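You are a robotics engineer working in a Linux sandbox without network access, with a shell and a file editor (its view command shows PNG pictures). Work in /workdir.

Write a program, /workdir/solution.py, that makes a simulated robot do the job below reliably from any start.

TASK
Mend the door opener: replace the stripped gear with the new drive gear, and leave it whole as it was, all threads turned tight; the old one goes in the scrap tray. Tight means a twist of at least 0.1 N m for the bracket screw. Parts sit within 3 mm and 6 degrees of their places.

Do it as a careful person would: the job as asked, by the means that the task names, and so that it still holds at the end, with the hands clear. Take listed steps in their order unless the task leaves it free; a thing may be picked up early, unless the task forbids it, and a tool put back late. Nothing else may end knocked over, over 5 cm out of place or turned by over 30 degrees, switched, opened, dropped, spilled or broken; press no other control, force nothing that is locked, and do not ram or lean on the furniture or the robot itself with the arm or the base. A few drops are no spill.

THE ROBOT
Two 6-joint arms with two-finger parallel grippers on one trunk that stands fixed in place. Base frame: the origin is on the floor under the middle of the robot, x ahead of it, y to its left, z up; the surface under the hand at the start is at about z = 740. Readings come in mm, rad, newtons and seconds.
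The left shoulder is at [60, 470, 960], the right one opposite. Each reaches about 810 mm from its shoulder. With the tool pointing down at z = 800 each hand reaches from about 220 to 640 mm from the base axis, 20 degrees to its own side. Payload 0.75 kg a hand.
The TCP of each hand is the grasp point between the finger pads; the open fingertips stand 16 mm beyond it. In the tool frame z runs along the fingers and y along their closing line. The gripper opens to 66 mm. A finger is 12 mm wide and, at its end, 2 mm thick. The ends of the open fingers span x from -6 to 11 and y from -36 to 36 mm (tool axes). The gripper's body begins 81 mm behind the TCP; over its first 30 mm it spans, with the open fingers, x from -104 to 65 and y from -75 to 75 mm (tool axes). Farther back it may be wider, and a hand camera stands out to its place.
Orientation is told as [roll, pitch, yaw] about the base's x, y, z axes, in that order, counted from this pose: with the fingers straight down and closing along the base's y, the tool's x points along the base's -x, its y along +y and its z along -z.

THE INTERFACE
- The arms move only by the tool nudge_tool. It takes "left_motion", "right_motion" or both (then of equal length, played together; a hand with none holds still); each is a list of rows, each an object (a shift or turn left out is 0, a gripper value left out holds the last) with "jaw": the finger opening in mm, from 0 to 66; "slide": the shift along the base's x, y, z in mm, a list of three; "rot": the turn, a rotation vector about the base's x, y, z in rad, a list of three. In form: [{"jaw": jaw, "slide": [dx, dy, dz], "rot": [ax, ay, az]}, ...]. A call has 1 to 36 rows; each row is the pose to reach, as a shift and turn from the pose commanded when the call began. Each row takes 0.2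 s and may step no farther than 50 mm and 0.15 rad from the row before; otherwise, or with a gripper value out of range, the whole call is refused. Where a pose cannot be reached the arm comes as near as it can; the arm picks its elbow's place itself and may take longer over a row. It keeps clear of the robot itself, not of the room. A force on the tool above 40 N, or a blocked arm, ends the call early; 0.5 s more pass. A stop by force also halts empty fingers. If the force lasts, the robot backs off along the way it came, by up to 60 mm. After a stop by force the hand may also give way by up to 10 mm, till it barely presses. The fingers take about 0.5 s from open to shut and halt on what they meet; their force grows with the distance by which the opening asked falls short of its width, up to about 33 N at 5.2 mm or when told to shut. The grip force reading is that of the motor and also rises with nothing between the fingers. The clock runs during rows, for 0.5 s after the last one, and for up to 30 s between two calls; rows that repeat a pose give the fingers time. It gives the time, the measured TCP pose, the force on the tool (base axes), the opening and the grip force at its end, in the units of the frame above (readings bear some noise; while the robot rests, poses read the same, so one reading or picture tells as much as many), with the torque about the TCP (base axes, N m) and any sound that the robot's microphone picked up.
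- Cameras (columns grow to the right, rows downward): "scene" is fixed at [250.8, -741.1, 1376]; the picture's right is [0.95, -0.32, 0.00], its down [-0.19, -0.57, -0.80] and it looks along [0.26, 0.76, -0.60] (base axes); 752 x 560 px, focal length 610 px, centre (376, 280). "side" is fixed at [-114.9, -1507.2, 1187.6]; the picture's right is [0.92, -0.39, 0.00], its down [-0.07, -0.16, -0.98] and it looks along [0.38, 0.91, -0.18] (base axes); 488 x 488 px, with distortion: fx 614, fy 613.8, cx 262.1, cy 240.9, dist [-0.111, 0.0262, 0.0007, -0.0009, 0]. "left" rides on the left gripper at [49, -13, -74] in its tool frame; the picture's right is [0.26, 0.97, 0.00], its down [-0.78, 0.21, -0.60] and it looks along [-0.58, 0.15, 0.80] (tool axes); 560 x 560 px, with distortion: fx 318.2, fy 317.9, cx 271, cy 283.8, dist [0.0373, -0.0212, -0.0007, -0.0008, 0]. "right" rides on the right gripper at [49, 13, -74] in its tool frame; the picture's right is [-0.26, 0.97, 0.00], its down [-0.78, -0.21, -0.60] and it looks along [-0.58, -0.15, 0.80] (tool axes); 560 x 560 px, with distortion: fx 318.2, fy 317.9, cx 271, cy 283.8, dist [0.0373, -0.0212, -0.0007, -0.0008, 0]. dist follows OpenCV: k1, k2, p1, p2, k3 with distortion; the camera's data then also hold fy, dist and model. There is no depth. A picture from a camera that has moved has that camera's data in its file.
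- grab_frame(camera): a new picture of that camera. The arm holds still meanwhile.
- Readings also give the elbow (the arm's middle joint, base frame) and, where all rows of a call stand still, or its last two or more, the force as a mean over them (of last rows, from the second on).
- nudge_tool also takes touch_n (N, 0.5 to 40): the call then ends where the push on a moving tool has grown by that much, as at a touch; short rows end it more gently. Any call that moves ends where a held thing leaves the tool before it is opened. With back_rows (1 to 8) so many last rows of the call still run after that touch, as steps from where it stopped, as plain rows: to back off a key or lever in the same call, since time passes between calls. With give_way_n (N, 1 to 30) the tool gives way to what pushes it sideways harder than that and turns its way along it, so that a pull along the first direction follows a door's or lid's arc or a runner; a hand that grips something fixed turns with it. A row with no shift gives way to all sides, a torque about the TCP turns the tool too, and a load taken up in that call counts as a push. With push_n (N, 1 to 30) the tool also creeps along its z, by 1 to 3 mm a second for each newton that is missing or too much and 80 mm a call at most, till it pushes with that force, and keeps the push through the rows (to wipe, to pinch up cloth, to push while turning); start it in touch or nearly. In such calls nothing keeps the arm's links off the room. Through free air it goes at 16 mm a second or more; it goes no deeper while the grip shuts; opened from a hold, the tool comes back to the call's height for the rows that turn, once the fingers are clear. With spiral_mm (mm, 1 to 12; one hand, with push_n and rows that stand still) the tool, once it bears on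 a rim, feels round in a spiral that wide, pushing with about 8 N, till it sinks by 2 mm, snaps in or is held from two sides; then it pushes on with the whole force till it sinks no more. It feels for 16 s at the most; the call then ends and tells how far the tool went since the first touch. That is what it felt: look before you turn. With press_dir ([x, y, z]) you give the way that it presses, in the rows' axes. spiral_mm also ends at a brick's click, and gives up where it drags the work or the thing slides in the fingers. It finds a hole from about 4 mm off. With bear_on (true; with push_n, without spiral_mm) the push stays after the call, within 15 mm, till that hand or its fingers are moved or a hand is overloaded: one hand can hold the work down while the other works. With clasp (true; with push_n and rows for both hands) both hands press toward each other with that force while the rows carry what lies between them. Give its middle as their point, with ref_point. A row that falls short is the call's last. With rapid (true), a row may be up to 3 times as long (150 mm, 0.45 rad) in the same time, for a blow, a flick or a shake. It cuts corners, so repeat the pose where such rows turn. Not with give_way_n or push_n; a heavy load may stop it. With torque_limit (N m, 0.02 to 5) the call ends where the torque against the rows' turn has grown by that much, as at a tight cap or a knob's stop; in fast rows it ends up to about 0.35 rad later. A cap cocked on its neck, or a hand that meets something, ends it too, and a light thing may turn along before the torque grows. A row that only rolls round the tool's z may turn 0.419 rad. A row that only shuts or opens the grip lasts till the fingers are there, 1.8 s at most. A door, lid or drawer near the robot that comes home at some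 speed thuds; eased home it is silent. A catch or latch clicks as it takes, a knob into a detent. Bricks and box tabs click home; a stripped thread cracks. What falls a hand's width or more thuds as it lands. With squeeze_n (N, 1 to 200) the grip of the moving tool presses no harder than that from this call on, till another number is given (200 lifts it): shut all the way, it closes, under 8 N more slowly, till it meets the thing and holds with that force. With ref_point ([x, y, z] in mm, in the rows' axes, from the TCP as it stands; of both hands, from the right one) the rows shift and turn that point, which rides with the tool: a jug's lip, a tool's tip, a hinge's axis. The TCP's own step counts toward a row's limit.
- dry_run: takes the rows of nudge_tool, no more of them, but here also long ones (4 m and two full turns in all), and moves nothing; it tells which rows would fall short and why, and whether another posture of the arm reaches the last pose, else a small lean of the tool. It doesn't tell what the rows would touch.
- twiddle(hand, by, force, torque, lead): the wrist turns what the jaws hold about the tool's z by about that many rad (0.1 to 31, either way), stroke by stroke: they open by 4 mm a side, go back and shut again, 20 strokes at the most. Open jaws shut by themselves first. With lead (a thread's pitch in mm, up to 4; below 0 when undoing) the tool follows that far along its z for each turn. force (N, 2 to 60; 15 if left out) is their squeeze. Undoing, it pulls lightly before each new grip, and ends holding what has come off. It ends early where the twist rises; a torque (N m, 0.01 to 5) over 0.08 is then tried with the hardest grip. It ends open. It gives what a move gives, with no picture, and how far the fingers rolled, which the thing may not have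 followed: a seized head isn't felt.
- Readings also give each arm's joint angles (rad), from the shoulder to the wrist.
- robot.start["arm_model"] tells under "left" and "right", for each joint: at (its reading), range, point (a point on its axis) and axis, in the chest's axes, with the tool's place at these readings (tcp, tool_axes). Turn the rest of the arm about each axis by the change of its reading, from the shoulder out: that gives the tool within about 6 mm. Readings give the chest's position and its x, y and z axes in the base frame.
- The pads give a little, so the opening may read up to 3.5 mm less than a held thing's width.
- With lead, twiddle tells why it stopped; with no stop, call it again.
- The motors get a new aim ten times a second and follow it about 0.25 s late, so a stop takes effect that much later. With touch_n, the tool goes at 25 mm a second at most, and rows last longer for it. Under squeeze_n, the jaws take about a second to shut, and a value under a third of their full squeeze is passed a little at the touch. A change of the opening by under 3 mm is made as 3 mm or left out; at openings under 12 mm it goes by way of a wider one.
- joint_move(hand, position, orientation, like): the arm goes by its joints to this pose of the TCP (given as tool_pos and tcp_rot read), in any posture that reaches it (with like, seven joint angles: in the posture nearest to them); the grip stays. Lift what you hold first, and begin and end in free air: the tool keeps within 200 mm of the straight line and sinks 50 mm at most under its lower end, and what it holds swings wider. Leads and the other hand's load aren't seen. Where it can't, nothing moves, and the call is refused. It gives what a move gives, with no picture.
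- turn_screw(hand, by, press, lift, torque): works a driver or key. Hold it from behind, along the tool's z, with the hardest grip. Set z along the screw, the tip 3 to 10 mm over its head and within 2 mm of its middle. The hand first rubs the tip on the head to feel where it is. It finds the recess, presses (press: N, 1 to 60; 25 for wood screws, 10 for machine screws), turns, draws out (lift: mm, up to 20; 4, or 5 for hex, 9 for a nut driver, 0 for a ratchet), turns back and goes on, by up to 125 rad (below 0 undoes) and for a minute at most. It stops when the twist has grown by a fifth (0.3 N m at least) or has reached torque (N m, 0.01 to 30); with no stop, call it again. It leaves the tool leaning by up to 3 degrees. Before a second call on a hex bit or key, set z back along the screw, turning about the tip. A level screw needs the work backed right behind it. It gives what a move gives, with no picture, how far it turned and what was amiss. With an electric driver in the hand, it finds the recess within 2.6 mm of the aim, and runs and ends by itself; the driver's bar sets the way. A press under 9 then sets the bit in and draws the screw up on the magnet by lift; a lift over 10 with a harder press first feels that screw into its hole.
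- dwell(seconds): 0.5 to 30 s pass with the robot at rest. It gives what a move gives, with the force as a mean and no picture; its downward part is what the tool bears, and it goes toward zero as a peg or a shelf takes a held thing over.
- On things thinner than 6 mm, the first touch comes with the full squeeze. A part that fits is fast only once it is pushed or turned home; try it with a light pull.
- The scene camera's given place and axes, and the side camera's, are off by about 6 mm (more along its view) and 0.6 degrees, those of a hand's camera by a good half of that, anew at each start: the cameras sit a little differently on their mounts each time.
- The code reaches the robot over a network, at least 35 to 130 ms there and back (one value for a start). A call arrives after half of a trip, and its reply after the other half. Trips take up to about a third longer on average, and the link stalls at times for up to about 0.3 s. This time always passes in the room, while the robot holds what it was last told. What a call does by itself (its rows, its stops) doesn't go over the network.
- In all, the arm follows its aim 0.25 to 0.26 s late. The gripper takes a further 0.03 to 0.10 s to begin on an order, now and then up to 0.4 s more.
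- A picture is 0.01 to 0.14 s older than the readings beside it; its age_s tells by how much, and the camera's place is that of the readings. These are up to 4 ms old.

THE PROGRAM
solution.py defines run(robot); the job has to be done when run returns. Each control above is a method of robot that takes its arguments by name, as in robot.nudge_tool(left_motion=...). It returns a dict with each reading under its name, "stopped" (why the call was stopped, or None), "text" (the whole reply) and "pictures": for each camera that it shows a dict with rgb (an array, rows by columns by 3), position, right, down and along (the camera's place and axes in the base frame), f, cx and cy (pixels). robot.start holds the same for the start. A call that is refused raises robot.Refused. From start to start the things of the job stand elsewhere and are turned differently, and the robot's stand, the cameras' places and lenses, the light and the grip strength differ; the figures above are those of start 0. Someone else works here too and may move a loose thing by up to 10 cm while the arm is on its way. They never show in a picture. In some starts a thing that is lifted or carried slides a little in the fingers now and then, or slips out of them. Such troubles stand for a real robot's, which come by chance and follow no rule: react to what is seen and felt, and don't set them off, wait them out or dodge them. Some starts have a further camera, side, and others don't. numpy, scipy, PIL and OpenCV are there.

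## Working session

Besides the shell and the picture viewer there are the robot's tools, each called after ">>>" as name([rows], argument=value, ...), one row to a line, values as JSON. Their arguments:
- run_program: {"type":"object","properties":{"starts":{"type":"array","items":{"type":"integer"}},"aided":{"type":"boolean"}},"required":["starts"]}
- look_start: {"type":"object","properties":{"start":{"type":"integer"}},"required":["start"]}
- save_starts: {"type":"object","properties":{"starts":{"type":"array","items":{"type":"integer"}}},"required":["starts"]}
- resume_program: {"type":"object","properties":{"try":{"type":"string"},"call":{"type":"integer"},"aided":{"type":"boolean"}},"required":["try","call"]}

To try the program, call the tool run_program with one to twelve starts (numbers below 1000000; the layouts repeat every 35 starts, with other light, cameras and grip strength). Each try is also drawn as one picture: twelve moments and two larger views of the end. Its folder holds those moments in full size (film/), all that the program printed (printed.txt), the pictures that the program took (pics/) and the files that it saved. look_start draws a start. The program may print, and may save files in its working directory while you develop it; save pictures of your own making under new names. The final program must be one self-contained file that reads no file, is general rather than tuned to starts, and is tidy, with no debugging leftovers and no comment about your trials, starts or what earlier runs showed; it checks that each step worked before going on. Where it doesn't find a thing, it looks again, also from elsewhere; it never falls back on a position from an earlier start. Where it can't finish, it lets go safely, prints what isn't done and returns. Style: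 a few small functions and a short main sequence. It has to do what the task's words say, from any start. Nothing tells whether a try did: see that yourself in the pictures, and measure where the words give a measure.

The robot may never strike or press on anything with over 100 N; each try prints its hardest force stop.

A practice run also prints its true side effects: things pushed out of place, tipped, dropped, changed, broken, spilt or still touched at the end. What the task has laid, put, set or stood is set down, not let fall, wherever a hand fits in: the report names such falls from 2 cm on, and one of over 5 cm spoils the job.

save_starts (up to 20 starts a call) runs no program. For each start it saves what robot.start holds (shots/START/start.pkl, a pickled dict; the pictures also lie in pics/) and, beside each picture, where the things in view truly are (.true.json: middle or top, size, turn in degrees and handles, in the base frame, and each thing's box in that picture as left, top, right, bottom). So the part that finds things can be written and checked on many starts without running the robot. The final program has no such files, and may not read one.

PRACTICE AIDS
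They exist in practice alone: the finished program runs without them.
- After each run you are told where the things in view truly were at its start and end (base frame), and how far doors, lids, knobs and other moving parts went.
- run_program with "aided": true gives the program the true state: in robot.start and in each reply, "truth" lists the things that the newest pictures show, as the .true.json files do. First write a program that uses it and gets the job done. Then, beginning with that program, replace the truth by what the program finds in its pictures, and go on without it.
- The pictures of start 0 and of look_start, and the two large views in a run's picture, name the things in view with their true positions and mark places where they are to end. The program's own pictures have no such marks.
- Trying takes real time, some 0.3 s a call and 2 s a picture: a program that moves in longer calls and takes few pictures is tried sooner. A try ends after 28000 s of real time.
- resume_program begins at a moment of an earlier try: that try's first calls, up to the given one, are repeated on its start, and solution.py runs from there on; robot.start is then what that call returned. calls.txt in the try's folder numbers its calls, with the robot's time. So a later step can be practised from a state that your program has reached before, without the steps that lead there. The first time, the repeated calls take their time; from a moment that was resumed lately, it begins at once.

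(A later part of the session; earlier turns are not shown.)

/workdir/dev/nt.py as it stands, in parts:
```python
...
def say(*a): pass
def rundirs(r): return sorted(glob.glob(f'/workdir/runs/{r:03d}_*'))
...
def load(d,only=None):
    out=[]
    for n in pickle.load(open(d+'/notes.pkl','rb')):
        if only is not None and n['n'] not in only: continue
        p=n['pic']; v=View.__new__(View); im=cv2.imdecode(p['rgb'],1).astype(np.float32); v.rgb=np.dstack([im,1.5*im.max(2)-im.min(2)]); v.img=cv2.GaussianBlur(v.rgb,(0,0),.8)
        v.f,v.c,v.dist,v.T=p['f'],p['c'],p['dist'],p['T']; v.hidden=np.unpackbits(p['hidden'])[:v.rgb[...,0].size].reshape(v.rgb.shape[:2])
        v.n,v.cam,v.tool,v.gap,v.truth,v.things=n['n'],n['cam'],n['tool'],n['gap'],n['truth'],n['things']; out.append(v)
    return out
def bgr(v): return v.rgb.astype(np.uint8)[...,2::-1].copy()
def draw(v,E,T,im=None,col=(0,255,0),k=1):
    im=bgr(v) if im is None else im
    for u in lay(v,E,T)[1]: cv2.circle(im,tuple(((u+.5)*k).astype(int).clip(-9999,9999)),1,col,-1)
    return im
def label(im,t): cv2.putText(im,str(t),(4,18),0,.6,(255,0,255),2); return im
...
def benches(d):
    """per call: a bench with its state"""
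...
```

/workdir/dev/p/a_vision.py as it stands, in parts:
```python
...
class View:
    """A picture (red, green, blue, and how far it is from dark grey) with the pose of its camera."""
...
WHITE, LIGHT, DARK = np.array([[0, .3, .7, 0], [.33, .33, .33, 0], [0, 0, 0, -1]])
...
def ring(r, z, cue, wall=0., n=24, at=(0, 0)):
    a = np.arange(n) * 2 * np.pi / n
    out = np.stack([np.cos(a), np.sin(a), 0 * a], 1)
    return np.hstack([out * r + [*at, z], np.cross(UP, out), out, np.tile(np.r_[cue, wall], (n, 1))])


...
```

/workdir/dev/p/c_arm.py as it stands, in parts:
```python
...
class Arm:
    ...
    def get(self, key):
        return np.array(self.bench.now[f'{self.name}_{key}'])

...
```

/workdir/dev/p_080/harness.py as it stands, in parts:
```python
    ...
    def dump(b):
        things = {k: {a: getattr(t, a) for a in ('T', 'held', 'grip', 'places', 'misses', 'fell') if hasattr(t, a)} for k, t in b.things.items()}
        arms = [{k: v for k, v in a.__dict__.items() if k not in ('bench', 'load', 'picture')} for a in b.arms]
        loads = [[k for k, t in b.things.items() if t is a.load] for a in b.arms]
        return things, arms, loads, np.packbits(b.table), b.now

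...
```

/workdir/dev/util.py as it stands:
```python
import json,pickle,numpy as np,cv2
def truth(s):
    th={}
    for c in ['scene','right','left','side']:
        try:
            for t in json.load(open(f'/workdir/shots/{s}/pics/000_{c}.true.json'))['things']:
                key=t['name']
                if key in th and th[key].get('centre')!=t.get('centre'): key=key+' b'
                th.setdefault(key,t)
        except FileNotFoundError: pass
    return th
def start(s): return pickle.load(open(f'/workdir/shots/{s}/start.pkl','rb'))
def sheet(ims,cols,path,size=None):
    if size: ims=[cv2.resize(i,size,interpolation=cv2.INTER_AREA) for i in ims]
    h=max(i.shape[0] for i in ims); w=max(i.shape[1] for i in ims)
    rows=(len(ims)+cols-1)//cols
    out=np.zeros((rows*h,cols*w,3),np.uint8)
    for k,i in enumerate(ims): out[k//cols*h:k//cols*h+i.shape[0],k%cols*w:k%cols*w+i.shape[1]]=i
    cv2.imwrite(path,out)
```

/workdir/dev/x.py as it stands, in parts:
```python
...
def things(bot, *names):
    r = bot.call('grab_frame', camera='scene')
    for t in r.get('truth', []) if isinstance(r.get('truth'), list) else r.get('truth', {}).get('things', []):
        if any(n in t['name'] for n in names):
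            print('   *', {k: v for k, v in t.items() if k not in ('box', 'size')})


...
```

```bash
cd /workdir/dev; cat p/a_vision.py; cat p/harness.py
```

```text
"""Replace the stripped drive gear of the door opener.

Lengths are in mm, angles in rad, poses are 4 x 4 matrices in the base frame.
"""
import copy
import itertools

import cv2
import numpy as np
from numpy.linalg import inv, norm
from scipy.ndimage import maximum_filter1d
from scipy.spatial.transform import Rotation

TABLE = 740
UP = np.array([0., 0, 1])
DOWN = np.diag([-1., 1., -1.])


class Failed(Exception):
    """A step did not work."""


class Missed(Failed):
    """An attempt went wrong in a way that another one may mend."""


class Stuck(Missed):
    """A part does not come off the shaft."""


# ---------------------------------------------------------------- poses

def turn(v):
    return Rotation.from_rotvec(v).as_matrix()


def turn_of(R):
    return Rotation.from_matrix(R).as_rotvec()


def pose(p=(0, 0, 0), R=np.eye(3)):
    T = np.eye(4)
    T[:3, :3], T[:3, 3] = R, p
    return T


def apply(T, P):
    return np.asarray(P, float) @ T[:3, :3].T + T[:3, 3]


def gap_to(A, B):
    """The shift and turn that take pose A to pose B."""
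    return np.r_[B[:3, 3] - A[:3, 3], turn_of(B[:3, :3] @ A[:3, :3].T)]


def moved(T, d):
    return pose(T[:3, 3] + d[:3], turn(d[3:]) @ T[:3, :3])


def raised(T, dz):
    return pose(UP * dz) @ T


def heading(v):
    return np.arctan2(v[1], v[0])


def lean(T):
    return np.arccos(min(abs(T[2, 2]), 1))


def level(p, yaw=0.):
    return pose(p, turn(UP * yaw))


def flat(T):
    return level(T[:3, 3], heading(T[:, 0]))


def spun(T, yaw):
    """The pose T turned about its own axis to face that way."""
    return T @ level((0, 0, 0), heading(T[:3, :2].T @ [np.cos(yaw), np.sin(yaw), 0]))


def pointing(yaw, tilt=0.):
    """Axes of a hand that points down, tilted toward the heading yaw."""
    return turn(UP * yaw) @ turn([0, -tilt, 0]) @ DOWN


def first(option):
    return option[0]


def spread(*sigma):
    return np.diag(np.square(np.array(sigma, float)))


# ---------------------------------------------------------------- pictures

MAP = np.stack(np.meshgrid(np.arange(150, 800, 2.), np.arange(-700, 700, 2.)), -1)


class View:
    """A picture (red, green, blue, and how far it is from dark grey) with the pose of its camera."""

    def __init__(self, picture, T=None):
        rgb = np.asarray(picture['rgb'], np.float32)
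        self.rgb = np.dstack([rgb, 1.5 * rgb.max(2) - rgb.min(2)])
        self.img = cv2.GaussianBlur(self.rgb, (0, 0), .8)
        self.f = np.array([picture['f'], picture.get('fy', picture['f'])])
        self.c = np.array([picture['cx'], picture['cy']]) - .5
        self.dist = np.array(picture.get('dist', np.zeros(5)), float)
        axes = turn(turn_of(np.array([picture['right'], picture['down'], picture['along']]).T))
        self.T = pose(picture['position'], axes) if T is None else T
        self.hidden = np.zeros(self.rgb.shape[:2], np.uint8)

    def coarser(self, p, grain):
        """This view with pixels of at least grain mm at the point p."""
        size = min(round(len(self.rgb) * norm(p - self.T[:3, 3]) / self.f[0] / grain), len(self.rgb))
        view, k = copy.copy(self), size / len(self.rgb)
        view.rgb, view.hidden = (cv2.resize(a, None, fx=k, fy=k, interpolation=cv2.INTER_AREA)
                                 for a in (self.rgb, self.hidden))
        view.img, view.f, view.c = cv2.GaussianBlur(view.rgb, (0, 0), 1.), self.f * k, (self.c + .5) * k - .5
        return view

    def project(self, P):
        q = (P - self.T[:3, 3]) @ self.T[:3, :3]
        x, y = np.moveaxis(q[..., :2] / np.maximum(q[..., 2:], 1.), -1, 0)
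        k1, k2, p1, p2, _ = self.dist
        r = np.minimum(x * x + y * y, 2.)
        g = 1 + k1 * r + k2 * r * r
        return self.c + self.f * np.stack([x * g + 2 * p1 * x * y + p2 * (r + 2 * x * x),
                                           y * g + 2 * p2 * x * y + p1 * (r + 2 * y * y)], -1)

    def ray(self, u):
        K = np.array([[self.f[0], 0, self.c[0]], [0, self.f[1], self.c[1]], [0, 0, 1]])
        d = self.T[:3, :3] @ np.r_[cv2.undistortPoints(np.array([[u]], float), K, self.dist).ravel(), 1]
        return d / norm(d)

    def colour(self, u):
        m = np.asarray(u, np.float32)
        return cv2.remap(self.img, m[..., 0], m[..., 1], cv2.INTER_LINEAR, borderMode=cv2.BORDER_REPLICATE)

    def shows(self, u):
        h, w = self.hidden.shape
        x, y = np.clip(u[..., 0], 0, w - 1).astype(int), np.clip(u[..., 1], 0, h - 1).astype(int)
        return (x > 2) & (x < w - 3) & (y > 2) & (y < h - 3) & (self.hidden[y, x] == 0)

    def without(self, P):
        """This view with all that lies behind the points P left out."""
        view, hull = copy.copy(self), cv2.convexHull(np.clip(self.project(P), -3000, 3000).astype(np.int32))
        view.hidden = cv2.polylines(cv2.fillConvexPoly(self.hidden.copy(), hull, 1), [hull], True, 1, 9)
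        return view

    def plan(self, z):
        """Red, green and blue on the map's cells at the height z; zero where nothing is seen."""
        u = self.project(np.dstack([MAP, np.full(MAP.shape[:2], z)]))
        return np.moveaxis(self.colour(u)[..., :3] * self.shows(u)[..., None], -1, 0)

    def patches(self, colour, z, size, bridge=6):
        """Level poses of the patches of a colour that measure about size at the height z."""
        mask = cv2.morphologyEx(colour(*self.plan(z)).astype(np.uint8), cv2.MORPH_OPEN, np.ones((3, 3)))
        mask = cv2.morphologyEx(mask, cv2.MORPH_CLOSE, np.ones((bridge // 2, bridge // 2)))
        for contour in cv2.findContours(mask, cv2.RETR_EXTERNAL, cv2.CHAIN_APPROX_SIMPLE)[0]:
            middle, sides, angle = cv2.minAreaRect(MAP[contour[:, 0, 1], contour[:, 0, 0]].astype(np.float32))
            ratio = np.sort(sides) / np.sort(size)
            if ratio.min() > .55 and ratio.max() < 1.9:
                yield level([*middle, z], np.radians(angle + 90 * (sides[0] > sides[1])))


def red(r, g, b):
    return r > 2.1 * g + 5


def blue(r, g, b):
    return b > 1.25 * r + 8


def yellow(r, g, b):
    return (g > .76 * r) & (b < .55 * g) & (r > 80)


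def brown(r, g, b):
    return (r > 1.15 * g) & (r < 1.9 * g) & (g > 1.1 * b) & (r > 35)


def white(r, g, b):
    return (b > .55 * r) & (b > 1.7 * np.median(b[brown(r, g, b)]))


def grey(r, g, b):
    return (r < 1.25 * b) & (b < 1.25 * r) & ~white(r, g, b)


# ---------------------------------------------------------------- outlines
# One row for each sample of an edge: point, tangent, outward direction, the colour that the inside
# has more of, and the height of the wall below the edge.

BLUE, RED, WOOD, PALE = np.array([[-1, 0, 1, 0], [1, -1, 0, 0], [.8, .4, -.7, 0], [.7, .5, -.4, 0]])
WHITE, LIGHT, DARK = np.array([[0, .3, .7, 0], [.33, .33, .33, 0], [0, 0, 0, -1]])


def line(a, b, out, cue, wall=0., step=5.):
    a, b = np.array(a, float), np.array(b, float)
    n = max(2, int(norm(b - a) / step))
    return np.hstack([a + np.outer((np.arange(n) + .5) / n, b - a),
                      np.tile(np.r_[(b - a) / norm(b - a), out, cue, wall], (n, 1))])


def ring(r, z, cue, wall=0., n=24, at=(0, 0)):
    a = np.arange(n) * 2 * np.pi / n
    out = np.stack([np.cos(a), np.sin(a), 0 * a], 1)
    return np.hstack([out * r + [*at, z], np.cross(UP, out), out, np.tile(np.r_[cue, wall], (n, 1))])


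def turned(*profile):
    """Points on a round body, from pairs of radius and height."""
    return np.vstack([ring(r, z, LIGHT, n=12)[:, :3] for r, z in profile])


def oblong(x, y, z, cue, wall=0., corner=0., step=5.):
    return np.vstack([line((s * x, corner - y, z), (s * x, y - corner, z), (s, 0, 0), cue, wall, step) for s in (-1, 1)]
                     + [line((corner - x, s * y, z), (x - corner, s * y, z), (0, s, 0), cue, wall, step) for s in (-1, 1)])


def toothed(root, tip, count, z, cue, wall):
    a = (np.arange(count)[:, None] + [-.375, -.15, .15, .375]).ravel() * 2 * np.pi / count
    P = np.c_[np.c_[np.cos(a), np.sin(a)] * np.tile([root, tip, tip, root], count)[:, None], np.full(len(a), z)]
    return np.vstack([line(p, q, np.cross(q - p, UP) / norm(q - p), cue, wall) for p, q in zip(P, np.roll(P, -1, 0))])


def placed(E, T):
    return np.hstack([apply(T, E[:, :3]), E[:, 3:6] @ T[:3, :3].T, E[:, 6:9] @ T[:3, :3].T, E[:, 9:]])


def lay(view, E, T):
    """The points of the outline E that bound it in this view, their pixels and outward normals."""
    P = E[:, :3].copy()
    P[:, 2] -= E[:, 13] * (np.sum((apply(inv(T), view.T[:3, 3]) - P) * E[:, 6:9], 1) > 0)
    u, along, out = (view.project(apply(T, P + d)) for d in (0, E[:, 3:6] * .1, E[:, 6:9] * .1))
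    n = (along - u)[:, ::-1] * [1, -1]
    return P, u, n * (np.sign(np.sum(n * (out - u), 1)) / (norm(n, axis=1) + 1e-9))[:, None]


def match(view, E, u, n, reach, least):
    """How far along its normal each sample meets a fitting edge, and how clear that is."""
    d = np.arange(-reach - 2, reach + 2.01, .5)
    probe = u[:, None] + d[:, None] * n[:, None]
    side = (n[:, ::-1] * [1, -1])[:, None]
    c = sum(np.einsum('ndk,nk->nd', view.colour(probe + k * side), E[:, 9:13]) for k in (-1.5, 0, 1.5)) / 3
    s = (c[:, :-6] - c[:, 6:]) * view.shows(probe[:, 3:-3])
    a, b, c, d = s[:, :-2], s[:, 1:-1], s[:, 2:], d[4:-4]
    peak = (b >= a) & (b >= c) & (a > 0) & (c > 0) & (b > least)
    best = np.arange(len(s)), np.argmax(peak * b * np.exp(-.35 * (d / reach) ** 2), 1)
    a, b, c = a[best], b[best], c[best]
    return d[best[1]] + .25 * (a - c) / np.minimum(a - 2 * b + c, -1e-6), peak[best] * np.minimum(b / (3 * least), 1)


def fit(view, E, expected, pivot, doubt, guess=None, reaches=(10, 7, 5, 3, 2, 2), least=7):
    """Fit an outline's pose to a view. Gives the pose, the share that matches, and the doubt left."""
    T = expected if guess is None else guess
    local, prior = apply(inv(expected), pivot), inv(doubt)
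    for reach in reaches:
        P, u, n = lay(view, E, T)
        seen = view.shows(u)
        if seen.sum() < max(6, .15 * len(E)):
            return expected, 0., doubt
        P, u, n = P[seen], u[seen], n[seen]
        off, w = match(view, E[seen], u, n, reach, least)
        goal = u + off[:, None] * n
        for scale in (reach / 2, reach / 3, reach / 4):
            X, c = apply(T, P), apply(T, local)
            u = view.project(X)
            r = np.sum((goal - u) * n, 1)
            g = np.stack([np.sum((view.project(X + e * .1) - u) * n, 1) * 10 for e in np.eye(3)], 1)
            J, W = np.hstack([g, np.cross(X - c, g)]), .5 * w / (1 + (r / max(scale, .6)) ** 2) ** 2
            H = J.T @ (J * W[:, None]) + prior
            d = np.linalg.solve(H, J.T @ (W * r) - prior @ np.r_[c - pivot, gap_to(expected, T)[3:]])
            T = pose(c + d[:3], turn(d[3:])) @ pose(-c) @ T
    return T, np.average((w > 0) & (abs(r) < 1.2), weights=1 / (((n @ n.T) ** 8).sum(1) + 10)), inv(H)


def sweep(view, E, T, span, step=3, count=3):
    """The likeliest poses among those that T gives when it is swung about the camera."""
    _, u, n = lay(view, E, T)
    seen = view.shows(u)
    if seen.sum() < 6:
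        return [T]
    g = np.arange(-span, span + 1, step)
    shifts = np.stack(np.meshgrid(g, g), -1).reshape(-1, 1, 2)
    at = u + shifts
    s = np.einsum('snk,nk->sn', view.colour(at - 4 * n) - view.colour(at + 4 * n), E[:, 9:13])
    score = (np.clip(s, -15, 40) * view.shows(at) / (((n @ n.T) ** 8 * seen).sum(1) + 10)).sum(1)
    middle, eye, poses = u[seen].mean(0), view.T[:3, 3], []
    for _ in range(count):
        best = shifts[np.argmax(score), 0]
        score[norm(shifts[:, 0] - best, axis=1) < 9] = -np.inf
        poses.append(pose(eye, turn(np.cross(view.ray(middle), view.ray(middle + best)))) @ pose(-eye) @ T)
    return poses


def best_fit(fits):
    return max(fits, key=lambda f: f[1], default=(None, 0.))




# ---- development harness
import zlib, base64, pickle, traceback, time
np.set_printoptions(precision=2, suppress=True, linewidth=220)
DEV = {}


def say(*a):
    a = ['%4d %5.0f' % (DEV['n'], DEV['bench'].now['clock']), *[('%.2f' % x if isinstance(x, float) else x) for x in a]]
    print(*a, file=open('say.txt', 'a'))
    if str(a[1]).startswith(('## end', '## FAIL')):
        print(*a)


def tell(bench, *names):
    """truth as the newest reply has it"""
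    for t in DEV.get('truth', []):
        if any(n in t['name'] for n in names):
            say('   *', t['name'], t.get('centre'), t.get('yaw'), t.get('tilt'))


def run(robot):
    import copy
    states, log, notes = {}, [], []
    DEV['n'] = 0

    def keep(step):
        b = DEV['bench']
        robot_, b.robot = b.robot, None
        now, b.now = b.now, {k: v for k, v in b.now.items() if k not in ('pictures', 'truth', 'text', 'arm_model')}
        if step >= 0 or DEV['n'] not in states:
            states[DEV['n']] = zlib.compress(pickle.dumps((step, DEV['n'], dump(b))))
        b.robot, b.now = robot_, now

    def dump(b):
        things = {k: {a: getattr(t, a) for a in ('T', 'held', 'grip', 'places', 'misses', 'fell') if hasattr(t, a)} for k, t in b.things.items()}
        arms = [{k: v for k, v in a.__dict__.items() if k not in ('bench', 'load', 'picture')} for a in b.arms]
        loads = [[k for k, t in b.things.items() if t is a.load] for a in b.arms]
        return things, arms, loads, np.packbits(b.table), b.now

    plain = Bench.call

    def call(self, name, **kw):
        keep(-1)
        DEV['n'] += 1
        reply = plain(self, name, **kw)
        if 'truth' in reply:
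            DEV['truth'] = reply['truth']
        log.append((DEV['n'], name, kw, {k: v for k, v in reply.items() if k != 'pictures'}))
        return reply

    def note(self, arm, view):
        pic = dict(rgb=cv2.imencode('.png', view.rgb[..., :3].astype(np.uint8))[1], f=view.f, c=view.c, dist=view.dist, T=view.T,
                   hidden=np.packbits(view.hidden))
        notes.append(dict(n=DEV['n'], cam=arm.name if arm else 'scene', pic=pic, tool=arm.true() if arm else None,
                          gap=arm.get('finger_gap') if arm else None, truth=DEV.get('truth'),
                          things={k: (t.T, t.held) for k, t in self.things.items()}))
    Bench.call, Bench.note = call, note
    plain_send = Arm.send
    rng = np.random.default_rng([int(abs(robot.start['left_tool_pos'][0]) * 10), int(abs(robot.start['right_tool_pos'][1]) * 10), DROP[3] if DROP else 0])
    DEV['rows'] = rng.integers(DROP[1], DROP[2]) if DROP else 1e9

    def send(self, steps, jaw=None, **options):
        if self.load and DROP and DEV.get('step') == DROP[0] and DEV['rows'] >= 0 and self.true()[2, 3] > DROP[4]:
            k = DEV['rows']
            DEV['rows'] -= len(steps)
            if DEV['rows'] < 0:
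                steps = (list(steps) + [steps[-1]] * 3)[:k + 3]
                rows = [dict(slide=d[:3].tolist(), rot=d[3:].tolist(), **({'jaw': self.load.width + 4} if i >= k else {})) for i, d in enumerate(steps)]
                self.bench.call('nudge_tool', **{self.name + '_motion': rows})
                self.bench.call('nudge_tool', **{self.name + '_motion': [dict(jaw=0)] * 3})
                self.sync()
                self.bench.picture('scene')
                say('DROPPED', self.load.name, 'at', self.true()[:3, 3] - self.bench.opener.T[:3, 3], [(t['name'], (t['centre'] - self.bench.opener.T[:3, 3]).round(), t.get('tilt')) for t in DEV.get('truth', []) if self.load.name.split()[-1] in t['name'] and t.get('centre')])
                self.bench.scene()
                return False
        return plain_send(self, steps, jaw, **options)
    Arm.send = send
    first = 0
    if STATE:
        first, DEV['n'], (things, arms, loads, table, now) = pickle.loads(zlib.decompress(base64.b64decode(STATE)))
        init, Arm.__init__ = Arm.__init__, lambda self, bench, name: None
        bench = Bench(robot)
        for k, d in things.items():
            bench.things[k].__dict__.update(d)
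        for a, d, load in zip(bench.arms, arms, loads):
            a.__dict__.update(d, bench=bench, load=bench.things[load[0]] if load else None)
        bench.table = np.unpackbits(table)[:bench.table.size].reshape(bench.table.shape).astype(bool)
        if 'left_tool_pos' not in bench.now:
            bench.now = now
    else:
        bench = Bench(robot)
    DEV['bench'] = bench
    k = first
    try:
        steps = plan(bench)
        for k, (text, action, *args) in enumerate(steps):
            if 0 <= first <= k < LAST and (not ONLY or k in ONLY):
                DEV['step'] = k
                keep(k)
                say('##', k, text)
                t0 = time.process_time()
                attempt(bench, action, *args)
        k = min(LAST, len(steps))
        if first >= 0: keep(k)
        say('## end', k, 'cpu', time.process_time())
        if 'extra' in globals():
            extra(bench)
    except Exception:
        print(traceback.format_exc().splitlines()[-1]); say(traceback.format_exc())
        say('## FAILED in', k)
    finally:
        pickle.dump(log, open('log.pkl', 'wb'))
        pickle.dump(notes, open('notes.pkl', 'wb'))
        pickle.dump(states, open('states.pkl', 'wb'))
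```

```bash
cd /workdir/dev; cp -r p p_081; grep -nE "##|tip|dark|MISSED|sweep|lifted|pinched|lean|\* screwdriver " ../runs/081_start384/say.txt | awk -F'##' 'BEGIN{p=0} /## 11/{p=1} p' | cut -c1-170 | head -120
```

```text
528: 679  1142 ## 11 tighten the right screw
536: 690  1166 pinched [-0.28  2.05 -0.84] 22.7 [-4.5 -1.3  1.3]
537: 691  1170 lifted [-0.21 -0.22 86.57] 23.1 [ 1.1  1.6 -5.6]
542: 697  1177 dark [239.88  41.07] [10 22] 0.6268633
543: 697  1177 tip [ 53.24   0.52 120.74] [458.87 -11.37 834.17]
546: 697  1177 lean 0.00 0.00
553: 704  1186   sweep 0.90 [ 0.37 -0.38  4.03] [ 3.86 -4.39  7.4 ] 0.02 [-117.0]
554: 705  1187   sweep 0.79 [ 0.33 -0.22  4.07] [ 1.83 -3.65  8.7 ] 0.11 [-117.0]
555: 706  1188   sweep 0.68 [0.1  0.13 4.1 ] [ 4.16 -4.66 10.6 ] 0.09 [-117.0]
556: 707  1189   sweep 0.57 [0.37 0.69 3.98] [ 2.81 -4.04 10.1 ] 0.06 [-117.0]
557: 708  1190   sweep 0.46 [0.57 0.62 3.9 ] [ 4.56 -3.26  9.1 ] 0.05 [-117.0]
558: 709  1191   sweep 0.35 [0.63 0.71 3.92] [ 8.2  -3.83  8.7 ] 0.06 [-117.0]
559: 710  1192   sweep 0.24 [0.76 0.9  3.77] [ 7.54 -2.65  8.7 ] -0.02 [-117.0]
560: 711  1193   sweep 0.13 [0.39 1.06 3.06] [ 7.73 -1.37  7.8 ] 0.04 [-117.0]
561: 712  1194   sweep 0.02 [0.72 1.   3.28] [-1.68 -0.49  1.7 ] 0.04 [-117.0]
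562: 713  1196   sweep -0.09 [0.22 0.94 3.36] [-2.25 -0.89 -2.5 ] 0.13 [-122.0]
563: 714  1198   sweep -0.20 [0.27 1.02 2.94] [ 4.35  0.56 15.1 ] 0.21 [-128.0]
564: 715  1200   sweep -0.31 [0.37 0.91 3.03] [-7.88 -3.52  6.7 ] 0.28 [-133.0]
565: 716  1202   sweep -0.42 [0.62 1.94 3.09] [-6.62 -3.31 12.9 ] 0.36 [-139.0]
567: 717  1204 ## 12 tighten the left screw
572: 723  1211 dark [239.44  36.56] [10  8] 0.55694306
573: 723  1211 tip [ 54.89   0.91 120.02] [455.73 -17.69 838.37]
578: 729  1218 lean 0.26 0.16
586: 737  1229   sweep 0.90 [1.41 4.22 1.26] [ 2.28 -3.07  2.71] 0.06 [-54.0]
587: 738  1230   sweep 0.79 [ 1.58  4.77 -0.68] [ 6.96 -7.56 -1.59] 0.07 [-54.0]
588: 739  1232   sweep 0.68 [-0.61  1.91  3.06] [ 3.39 -2.69  2.35] -0.02 [-54.0]
589: 740  1234   sweep 0.57 [-1.23  1.06  3.21] [ 0.35 -2.    5.54] -0.00 [-54.0]
590: 741  1236   sweep 0.46 [-1.21  0.82  3.46] [12.33 -6.47  3.77] 0.05 [-54.0]
591: 742  1238   sweep 0.35 [-2.19 -3.27  2.42] [-7.64  3.63  1.04] -0.02 [-54.0]
592: 743  1240   sweep 0.24 [-0.98 -0.96  1.47] [-2.52 -0.22 12.24] 0.02 [-54.0]
593: 744  1241   sweep 0.13 [-0.54 -0.27  1.96] [ 6.03 -1.11  1.34] 0.02 [-54.0]
594: 745  1243   sweep 0.02 [-0.37  0.17  2.07] [-13.44   0.55   7.44] 0.05 [-54.0]
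595: 746  1245   sweep -0.09 [-0.    0.73  2.29] [-5.89 -0.87 12.2 ] 0.00 [-54.0]
596: 747  1247   sweep -0.20 [-0.04  0.73  2.45] [-11.42  -1.83   8.55] 0.05 [-54.0]
597: 748  1248   sweep -0.31 [-0.13  0.91  2.28] [13.68  5.39  5.09] -0.04 [-54.0]
598: 749  1250   sweep -0.42 [-0.25  0.57  2.14] [8.6  5.26 0.72] -0.04 [-54.0]
599: 750  1251   sweep -0.53 [-0.2   0.65  2.28] [12.78  9.32  3.95] 0.02 [-54.0]
600: 751  1253   sweep -0.64 [0.35 1.   2.53] [-4.91 -3.88  8.69] 0.03 [-57.0]
601: 752  1255   sweep -0.75 [0.45 0.93 2.74] [10.46 13.82  2.27] -0.03 [-57.0]
602: 753  1256   sweep -0.86 [-1.34 -0.09  3.91] [-5.31 -8.45  3.04] 0.07 [-57.0]
603: 754  1257   sweep -0.97 [0.31 0.9  3.24] [3.02 6.24 0.84] 0.07 [-57.0]
609: 764  1272 dark [237.68  33.54] [10  7] 0.5835788
610: 764  1272 tip [ 56.13   0.5  119.47] [458.53 -14.72 839.39]
615: 770  1280 lean 0.26 0.16
622: 777  1288   sweep 0.90 [ 1.38  2.32 -0.59] [  7.54 -11.59   4.31] 0.07 [-57.0]
623: 778  1290   sweep 0.79 [ 1.85  2.04 -0.8 ] [-0.88  0.84  4.29] 0.11 [-57.0]
624: 779  1292   sweep 0.68 [ 1.69  0.89 -0.41] [-3.29  3.19  2.71] -0.09 [-57.0]
625: 780  1294   sweep 0.57 [ 2.45  1.07 -0.52] [12.4  -9.02  3.57] 0.08 [-57.0]
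626: 781  1295   sweep 0.46 [ 0.98 -0.81 -0.51] [ 0.18 -1.79  5.11] 0.03 [-57.0]
627: 782  1297   sweep 0.35 [ 0.78 -1.36 -0.58] [-0.37 -0.75  0.42] -0.03 [-57.0]
628: 783  1299   sweep 0.24 [-0.93 -2.2  -0.45] [-6.02  0.53  2.52] 0.00 [-57.0]
629: 784  1301   sweep 0.13 [-4.02  0.19 -0.22] [-14.06   0.9    0.1 ] -0.01 [-57.0]
630: 785  1303   sweep 0.02 [-1.34  1.65 -0.36] [-7.31  0.83  5.05] -0.01 [-57.0]
631: 786  1304   sweep -0.09 [ 0.09  1.19 -0.39] [4.79 1.47 7.15] 0.04 [-57.0]
632: 787  1306   sweep -0.20 [ 1.28  0.98 -0.14] [ 9.54  2.04 10.56] 0.06 [-57.0]
633: 788  1308   sweep -0.31 [-3.28 -1.44 -0.04] [-13.13  -5.29   0.35] 0.05 [-57.0]
634: 789  1310   sweep -0.42 [-0.79  2.23  0.03] [10.91  5.88  5.58] -0.02 [-57.0]
635: 790  1312   sweep -0.53 [0.71 2.7  0.16] [-5.72 -3.96  9.69] 0.05 [-57.0]
636: 791  1313   sweep -0.64 [2.09 2.23 0.36] [-5.28 -6.19  6.61] 0.07 [-57.0]
637: 792  1314   sweep -0.75 [ 1.52 -0.38  0.68] [ 9.79 11.6   4.01] -0.08 [-57.0]
638: 793  1315   sweep -0.86 [ 1.09 -2.33  0.44] [ 0.85 -1.11  0.48] 0.03 [-57.0]
639: 794  1316   sweep -0.97 [-0.64 -1.32  0.6 ] [4.24 6.07 3.35] 0.11 [-57.0]
646: 805  1334 dark [225.93   6.43] [11 11] 0.52295566
651: 811  1338 dark [225.81   6.88] [11 11] 0.55311674
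652: 811  1338 tip [ 65.77  -1.28 114.61] [460.59 -22.82 839.88]
657: 817  1346 lean 0.24 0.11
665: 825  1356   sweep 0.90 [-1.48  0.67  0.17] [0.21 0.65 1.64] -0.11 [-57.0]
666: 826  1358   sweep 0.79 [-1.11  0.56  0.16] [ 4.93 -7.56  4.17] 0.13 [-57.0]
667: 827  1359   sweep 0.68 [-1.37  0.74  0.16] [-11.12   9.76   8.55] -0.10 [-57.0]
668: 828  1360   sweep 0.57 [-1.09  1.14  0.13] [ 8.3  -8.3   5.34] 0.09 [-57.0]
669: 829  1361   sweep 0.46 [-1.27  1.11  0.09] [-6.4   3.57  3.03] 0.05 [-57.0]
670: 830  1363   sweep 0.35 [-0.29  2.39  0.08] [-4.61  2.5  12.48] 0.07 [-57.0]
671: 831  1364   sweep 0.24 [0.13 2.27 0.34] [12.3  -3.72  5.5 ] 0.05 [-57.0]
672: 832  1366   sweep 0.13 [0.22 1.93 0.42] [ 7.19 -1.02  1.81] 0.01 [-57.0]
673: 833  1367   sweep 0.02 [0.17 1.99 0.29] [-10.66  -0.37   8.51] -0.01 [-57.0]
674: 834  1369   sweep -0.09 [-0.56  0.69  0.69] [-0.21  0.06 -1.49] 0.01 [-57.0]
675: 835  1371   sweep -0.20 [0.09 1.28 0.33] [15.78  4.63  3.62] -0.02 [-57.0]
676: 836  1372   sweep -0.31 [0.44 1.14 0.38] [-9.43 -2.99  6.52] 0.03 [-57.0]
677: 837  1374   sweep -0.42 [ 0.65  0.81 -0.69] [4.17 1.97 8.11] -0.00 [-57.0]
678: 838  1376   sweep -0.53 [ 0.54  0.22 -0.27] [-0.3  -0.7  -2.24] 0.19 [-59.0]
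679: 839  1376   sweep -0.64 [ 0.49  0.02 -0.07] [-0.7  -0.75 -2.47] 0.25 [-65.0]
680: 840  1378   sweep -0.75 [ 0.92  0.46 -0.18] [-4.7  -6.5  10.78] 0.29 [-71.0]
681: 841  1379   sweep -0.86 [ 0.91 -0.03 -0.06] [ 8.5  14.15  4.81] 0.19 [-77.0]
682: 842  1381   sweep -0.97 [-0.01 -0.11 -0.08] [-2.07 -8.39 -2.45] 0.36 [-84.0]
683: 843  1382   sweep -1.08 [ 0.18 -0.38  0.16] [-1.47 -5.82  8.15] 0.42 [-87.0]
686: 845  1386 ## 13 put the screwdriver back
691: 853  1398 dark [225.59   3.54] [12  8] 0.5254096
696: 859  1403 dark [225.59   3.54] [12  8] 0.5253658
697: 859  1403 MISSED the tip of the screwdriver was not seen
702: 865  1407 dark [225.61   3.39] [11  7] 0.50068736
707: 871  1412 dark [225.2    3.67] [12  8] 0.5176754
708: 871  1412 MISSED the tip of the screwdriver was not seen
715: 880  1425 dark [225.33   3.43] [10  8] 0.5189799
720: 886  1430 dark [225.35   3.38] [10  8] 0.5190173
721: 886  1430 MISSED the tip of the screwdriver was not seen
726: 892  1434 dark [225.54   3.16] [10  7] 0.5306803
731: 898  1439 dark [225.54   3.16] [10  7] 0.53063047
732: 898  1439 MISSED the tip of the screwdriver was not seen
739: 907  1452 dark [224.88   4.21] [12 71] 0.5148293
744: 913  1457 dark [224.82   4.19] [12 71] 0.5118125
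745: 913  1457 MISSED the tip of the screwdriver was not seen
750: 919  1461 dark [224.75   4.55] [13 71] 0.49625778
755: 925  1466 dark [224.67   4.58] [12 71] 0.48788223
756: 925  1466 MISSED the tip of the screwdriver was not seen
763: 934  1479 dark [223.79   5.33] [20 71] 0.6175344
768: 940  1484 dark [221.88   5.6 ] [19 71] 0.6380569
769: 940  1484 MISSED the tip of the screwdriver was not seen
779:    raise Missed('the tip of the screwdriver was not seen')
780:<run_path>.Missed: the tip of the screwdriver was not seen
790:<run_path>.Failed: the tip of the screwdriver was not seen
792: 940  1484 ## FAILED in 13
```

```bash
cd /workdir/dev; cat v2.py nt.py g26.py sm.py
```

```text
"""v2.py run:start:call ... whole pictures with all known outlines"""
from nt import *
ims=[]; th=make_things(); cache={}
for a in sys.argv[1:]:
    r,s,n=map(int,a.split(':')); d=rundir(r,s)
    cache[d]=load(d,range(n,n+12))
    v=[v for v in cache[d] if v.n>=n][0]; im=bgr(v)
    for k,(T,held) in v.things.items():
        if T is None and held is not None and v.tool is not None: T=v.tool@held
        if T is not None and th[k].edges is not None: draw(v,th[k].edges[::2],T,im,(0,255,0) if k!='opener' else (255,255,0))
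    ims.append(label(cv2.resize(im,(480,480*im.shape[0]//im.shape[1]),interpolation=cv2.INTER_AREA),f'{s}:{v.n}'))
sheet(ims,min(len(ims),4),'/workdir/dev/a.png')
import pickle,glob,sys
exec(''.join(open(f).read()+'\n' for f in sorted(glob.glob('/workdir/dev/p/[a-y]_*.py'))))
from util import sheet,truth,start
np.set_printoptions(precision=2,suppress=True,linewidth=220)
def say(*a): pass
def rundirs(r): return sorted(glob.glob(f'/workdir/runs/{r:03d}_*'))
def rundir(r,s=None): return [d for d in rundirs(r) if s is None or d.endswith(f'start{s}')][0]
def load(d,only=None):
    out=[]
    for n in pickle.load(open(d+'/notes.pkl','rb')):
        if only is not None and n['n'] not in only: continue
        p=n['pic']; v=View.__new__(View); im=cv2.imdecode(p['rgb'],1).astype(np.float32); v.rgb=np.dstack([im,1.5*im.max(2)-im.min(2)]); v.img=cv2.GaussianBlur(v.rgb,(0,0),.8)
        v.f,v.c,v.dist,v.T=p['f'],p['c'],p['dist'],p['T']; v.hidden=np.unpackbits(p['hidden'])[:v.rgb[...,0].size].reshape(v.rgb.shape[:2])
        v.n,v.cam,v.tool,v.gap,v.truth,v.things=n['n'],n['cam'],n['tool'],n['gap'],n['truth'],n['things']; out.append(v)
    return out
def bgr(v): return v.rgb.astype(np.uint8)[...,2::-1].copy()
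def draw(v,E,T,im=None,col=(0,255,0),k=1):
    im=bgr(v) if im is None else im
    for u in lay(v,E,T)[1]: cv2.circle(im,tuple(((u+.5)*k).astype(int).clip(-9999,9999)),1,col,-1)
    return im
def label(im,t): cv2.putText(im,str(t),(4,18),0,.6,(255,0,255),2); return im
def top(v,c,z,half,px=400,step=10):
    g=np.linspace(-half,half,px); X,Y=np.meshgrid(g,-g); P=np.stack([X+c[0],Y+c[1],0*X+z],-1); u=v.project(P).astype(np.float32)
    im=cv2.remap(v.rgb,u[...,0],u[...,1],cv2.INTER_CUBIC).clip(0,255).astype(np.uint8)[...,2::-1].copy()
    for a in np.arange(-(half//step)*step,half,step):
        for b in np.arange(-(half//step)*step,half,step):
            cv2.circle(im,(int((a+half)/2/half*(px-1)+.5),int((b+half)/2/half*(px-1)+.5)),2 if a==0 or b==0 else 1,(0,255,0),-1)
    return im
import zlib
def benches(d):
    """per call: a bench with its state"""
    for n,s in sorted(pickle.load(open(d+'/states.pkl','rb')).items()):
        _,_,(things,arms,loads,table,now)=pickle.loads(zlib.decompress(s))
        b=Bench.__new__(Bench); b.things=make_things(); b.__dict__.update(b.things); b.now=now; b.arms=[]
        for k,dd in things.items(): b.things[k].__dict__.update(dd)
        for dd,l in zip(arms,loads):
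            a=Arm.__new__(Arm); a.__dict__.update(dd,bench=b,load=b.things[l[0]] if l else None); b.arms.append(a)
        b.left,b.right=b.arms; b.table=np.unpackbits(table)[:MAP[...,0].size].reshape(MAP.shape[:2]).astype(bool)
        yield n,b
import sys,glob,re
for r in sys.argv[1:]:
  for d in sorted(glob.glob(f'/workdir/runs/{int(r):03d}_*')):
    out=[];cur=None;tip=None
    for l in open(d+'/say.txt'):
        w=l.split()
        if len(w)<3: continue
        if w[2]=='##' and 'tighten' in l: out.append(w[6][0].upper())
        if w[2]=='tip' and '[' in l: tip=float(re.findall(r'\[([^\]]*)\]',l)[0].split()[0])
        if w[2]=='lean': cur=dict(lean=float(w[4]),tip=tip,s=[]); out.append(cur)
        if w[2]=='sweep' and cur:
            m=re.findall(r'\[([^\]]*)\]',l); cur['s'].append((float(w[3]),float(l.split(']')[2].split('[')[0]),float(m[2].split(',')[0]) if len(m)>2 and m[2] else 0))
    def f(c):
        if isinstance(c,str): return c
        s=c['s']
        if not s: return '(-)'
        eng=[a for (a,t,y),(_,_,y0) in zip(s[1:],s) if abs(y-y0)>2]
        return '(%.2f x%.0f %s t%.2f)'%(c['lean'],c['tip'],'e%.1f:%d'%(eng[0],len(eng)) if eng else '--',max(t for _,t,_ in s))
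    if out: print(d[-12:],' '.join(map(f,out[:12])))
"""sm.py run : summary of troubles"""
import sys,glob,re,itertools
for r in sys.argv[1:]:
  r,*only=r.split(':')
  for d in sorted(glob.glob(f'/workdir/runs/{int(r):03d}_*')):
    if only and d.split('start')[-1] not in only: continue
    L=open(d+'/say.txt').read().splitlines(); step=''; out=[]; rocks={}; sweeps=0; lost=0
    for l in L:
        w=l.split()
        if len(w)<3: continue
        if w[2]=='##': step=w[3]
        if w[2]=='rock': rocks[step]=rocks.get(step,0)+1
        if w[2]=='lean': sweeps+=1
        if w[2]=='STOPPED' and 'left the tool' in l and step in ('9','10'): continue
        if w[2]=='MISSED': out.append((step,w[0],' '.join(w[3:])[:60]))
        if w[2]=='STOPPED': out.append((step,w[0],'SLIP' if 'left the tool' in l else 'FORCE' if 'force on' in l else 'STOP '+' '.join(w[3:])[:60]))
        if 'Failed' in w[0] or 'Error' in w[0]: out.append((step,'',l[:120].replace('<run_path>.','')))
    print(d.split('/')[-1],' '.join(L[-1].split()[2:5]),'rocks',' '.join(f'{k}:{v}' for k,v in rocks.items()),'sweeps',sweeps)
    t=[f'[{k[0]}] {g[0][1]} {k[1]}'+(f' x{len(g)}' if len(g)>1 else '') for k,g in ((k,list(g)) for k,g in itertools.groupby(out,lambda o:(o[0],o[2])))]
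    t and print('    '+'; '.join(t))
```

```bash
cd /workdir/dev; python3 v2.py 81:384:697 81:384:811 81:384:853 81:384:907; sed -n 566,586p ../runs/081_start384/say.txt | cut -c1-200
```

```text
 717  1204   out [-1.46  0.59 18.51]
 717  1204 ## 12 tighten the left screw
 717  1204   route right [458. -11. 968.] [] [440.  -7. 985.]
 720  1208   locate right [-0.28  0.23 -0.17] [0.   0.01 0.03] 0.76 [0.38 0.35 0.35]
 720  1208   route right [440.  -7. 983.] [] [453. -13. 971.]
 723  1211   locate right [-0.17 -0.1   0.15] [-0.01 -0.01 -0.  ] 0.79 [0.35 0.34 0.32]
 723  1211 dark [239.44  36.56] [10  8] 0.55694306
 723  1211 tip [ 54.89   0.91 120.02] [455.73 -17.69 838.37]
 723  1211    * cross screwdriver [452.0, -4.0, 937.0] 26.00 86
 723  1211   route right [455. -14. 970.] [array([455., -14., 978.]), array([ 449.,   12., 1009.]), array([ 434.,   73., 1007.])] [434.  73. 967.]
 729  1218   locate right [ 1.37 -0.98 -0.44] [-0.04 -0.02 -0.15] 0.61 [0.38 0.38 0.43]
 729  1218 pinpoint [0.27 0.05 0.  ] 1.00
 729  1218 lean 0.26 0.16
 730  1220     land [-1.67 -3.06 13.86]
 731  1221     land [-0.16 -0.83  9.89]
 732  1222     land [ 0.27 -0.3   8.46]
 733  1224     land [-1.16 -0.68  5.32]
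 734  1225     land [-0.55  0.24  3.39]
 735  1226     land [-0.35  0.21  3.39]
 736  1228     landed [1.8  3.57 2.24] [4.3 5.1 4.6] 5
 737  1229   sweep 0.90 [1.41 4.22 1.26] [ 2.28 -3.07  2.71] 0.06 [-54.0]
```

View /workdir/dev/a.png

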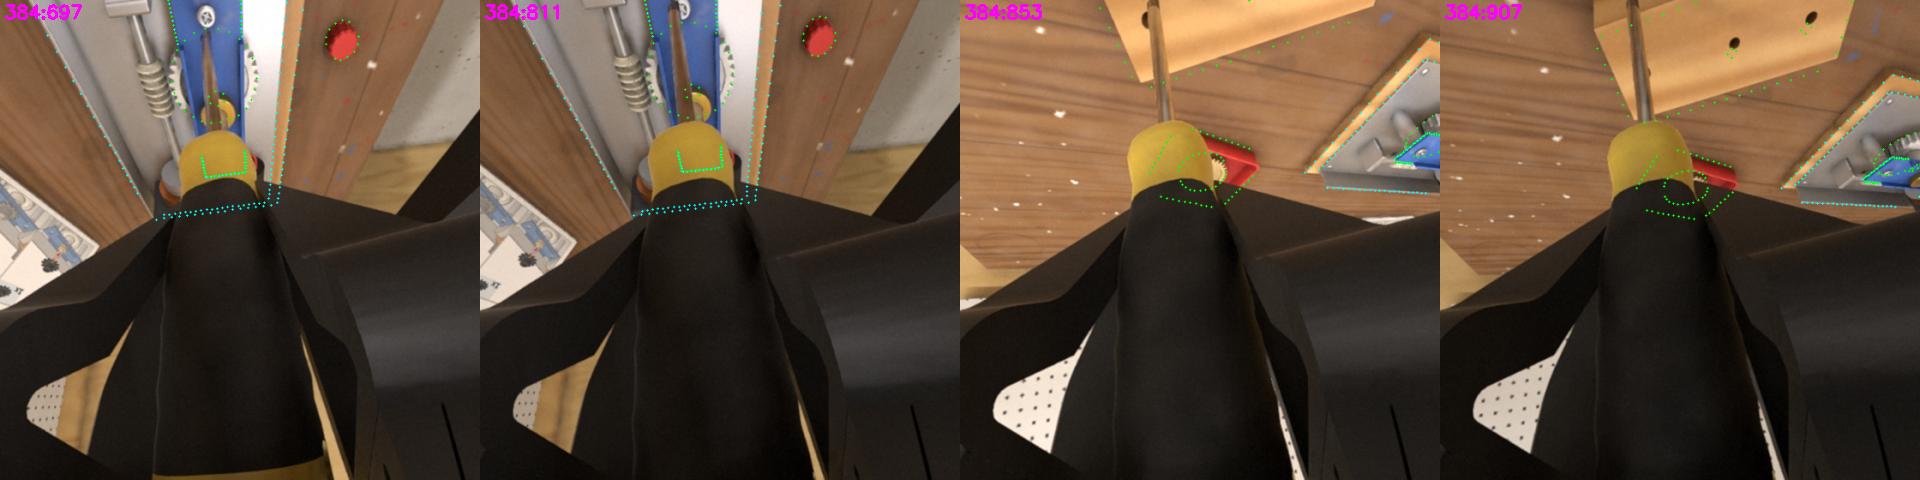

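```bash
cd /workdir/dev; cat > i1.py <<'E'
"""collect hover views: picture, held (after tip fit), mount"""
from nt import *
import re
out=[]
for r in map(int,sys.argv[1:]):
  for d in rundirs(r):
    tips=[(int(l.split()[0]),l) for l in open(d+'/say.txt') if len(l.split())>2 and l.split()[2]=='tip']
    ns={n for n,_ in tips}
    if not ns: continue
    vs={v.n:v for v in load(d,ns)}
    B={}
    for n,b in benches(d):
        if n in ns or n-1 in ns: B[n]=b.driver.held.copy()
    for n in sorted(ns):
        v=vs[n]; held=B.get(n)
        out.append(dict(d=d[-12:],n=n,rgb=v.rgb[:300,120:400,:3].astype(np.uint8),f=v.f,c=v.c-[120,0],dist=v.dist,T=inv(v.tool)@v.T,held=held,was=v.things['driver'][1],cam=v.cam,tool=v.tool,truth=[t for t in v.truth if t['name']=='cross screwdriver']))
pickle.dump(out,open('hov.pkl','wb')); print(len(out))
for o in out[:8]: print(o['d'],o['n'],o['held'][:3,3],o['was'][:3,3])
E
python3 i1.py 79 80 81
```

```text
Traceback (most recent call last):
  File "/workdir/dev/i1.py", line 7, in <module>
    tips=[(int(l.split()[0]),l) for l in open(d+'/say.txt') if len(l.split())>2 and l.split()[2]=='tip']
           ~~~^^^^^^^^^^^^^^
ValueError: invalid literal for int() with base 10: 'raise'
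```

```bash
cd /workdir/dev; sed -i "s/l.split()\[2\]=='tip'\]/l.split()[2]=='tip' and l.split()[0].isdigit()]/" i1.py; python3 i1.py 79 80 81
cat > i2.py <<'E'
from nt import *
O=pickle.load(open('hov.pkl','rb'))
def mk(o):
    v=View.__new__(View); im=o['rgb'].astype(np.float32); v.rgb=np.dstack([im,1.5*im.max(2)-im.min(2)]); v.img=cv2.GaussianBlur(v.rgb,(0,0),.8)
    v.f,v.c,v.dist,v.T=o['f'],o['c'],o['dist'],o['T']; v.hidden=np.zeros(im.shape[:2],np.uint8); return v
if __name__=='__main__':
    ims=[]
    for o in O[::11][:8]:
        v=mk(o); im=cv2.resize(bgr(v),None,fx=2,fy=2,interpolation=cv2.INTER_CUBIC)
        draw(v,ring(10,97,LIGHT),o['held'],im,(0,255,0),2); draw(v,ring(12,110,LIGHT),o['held'],im,(255,0,0),2); draw(v,ring(1,4.5,LIGHT,n=4),o['held'],im,(0,0,255),2)
        ims.append(label(im[:560,80:480].copy(),o['d']))
    sheet(ims,4,'a.png')
E
python3 i2.py
```

```text
105
079_start350 717 [ 53.38  -0.26 119.53] [ 56.24   0.   118.26]
079_start350 746 [ 54.26   0.45 119.15] [ 53.38  -0.26 119.53]
079_start350 792 [ 54.7    0.45 118.95] [ 54.26   0.45 119.15]
079_start350 827 [ 53.42   1.11 119.51] [ 54.7    0.45 118.95]
079_start351 728 [ 56.28   0.64 120.26] [ 57.     0.   119.93]
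079_start351 760 [ 56.57   0.55 120.13] [ 56.28   0.64 120.26]
079_start351 809 [ 56.29   0.58 120.25] [ 56.57   0.55 120.13]
079_start352 795 [ 55.36   0.28 120.53] [ 56.95   0.   119.81]
```

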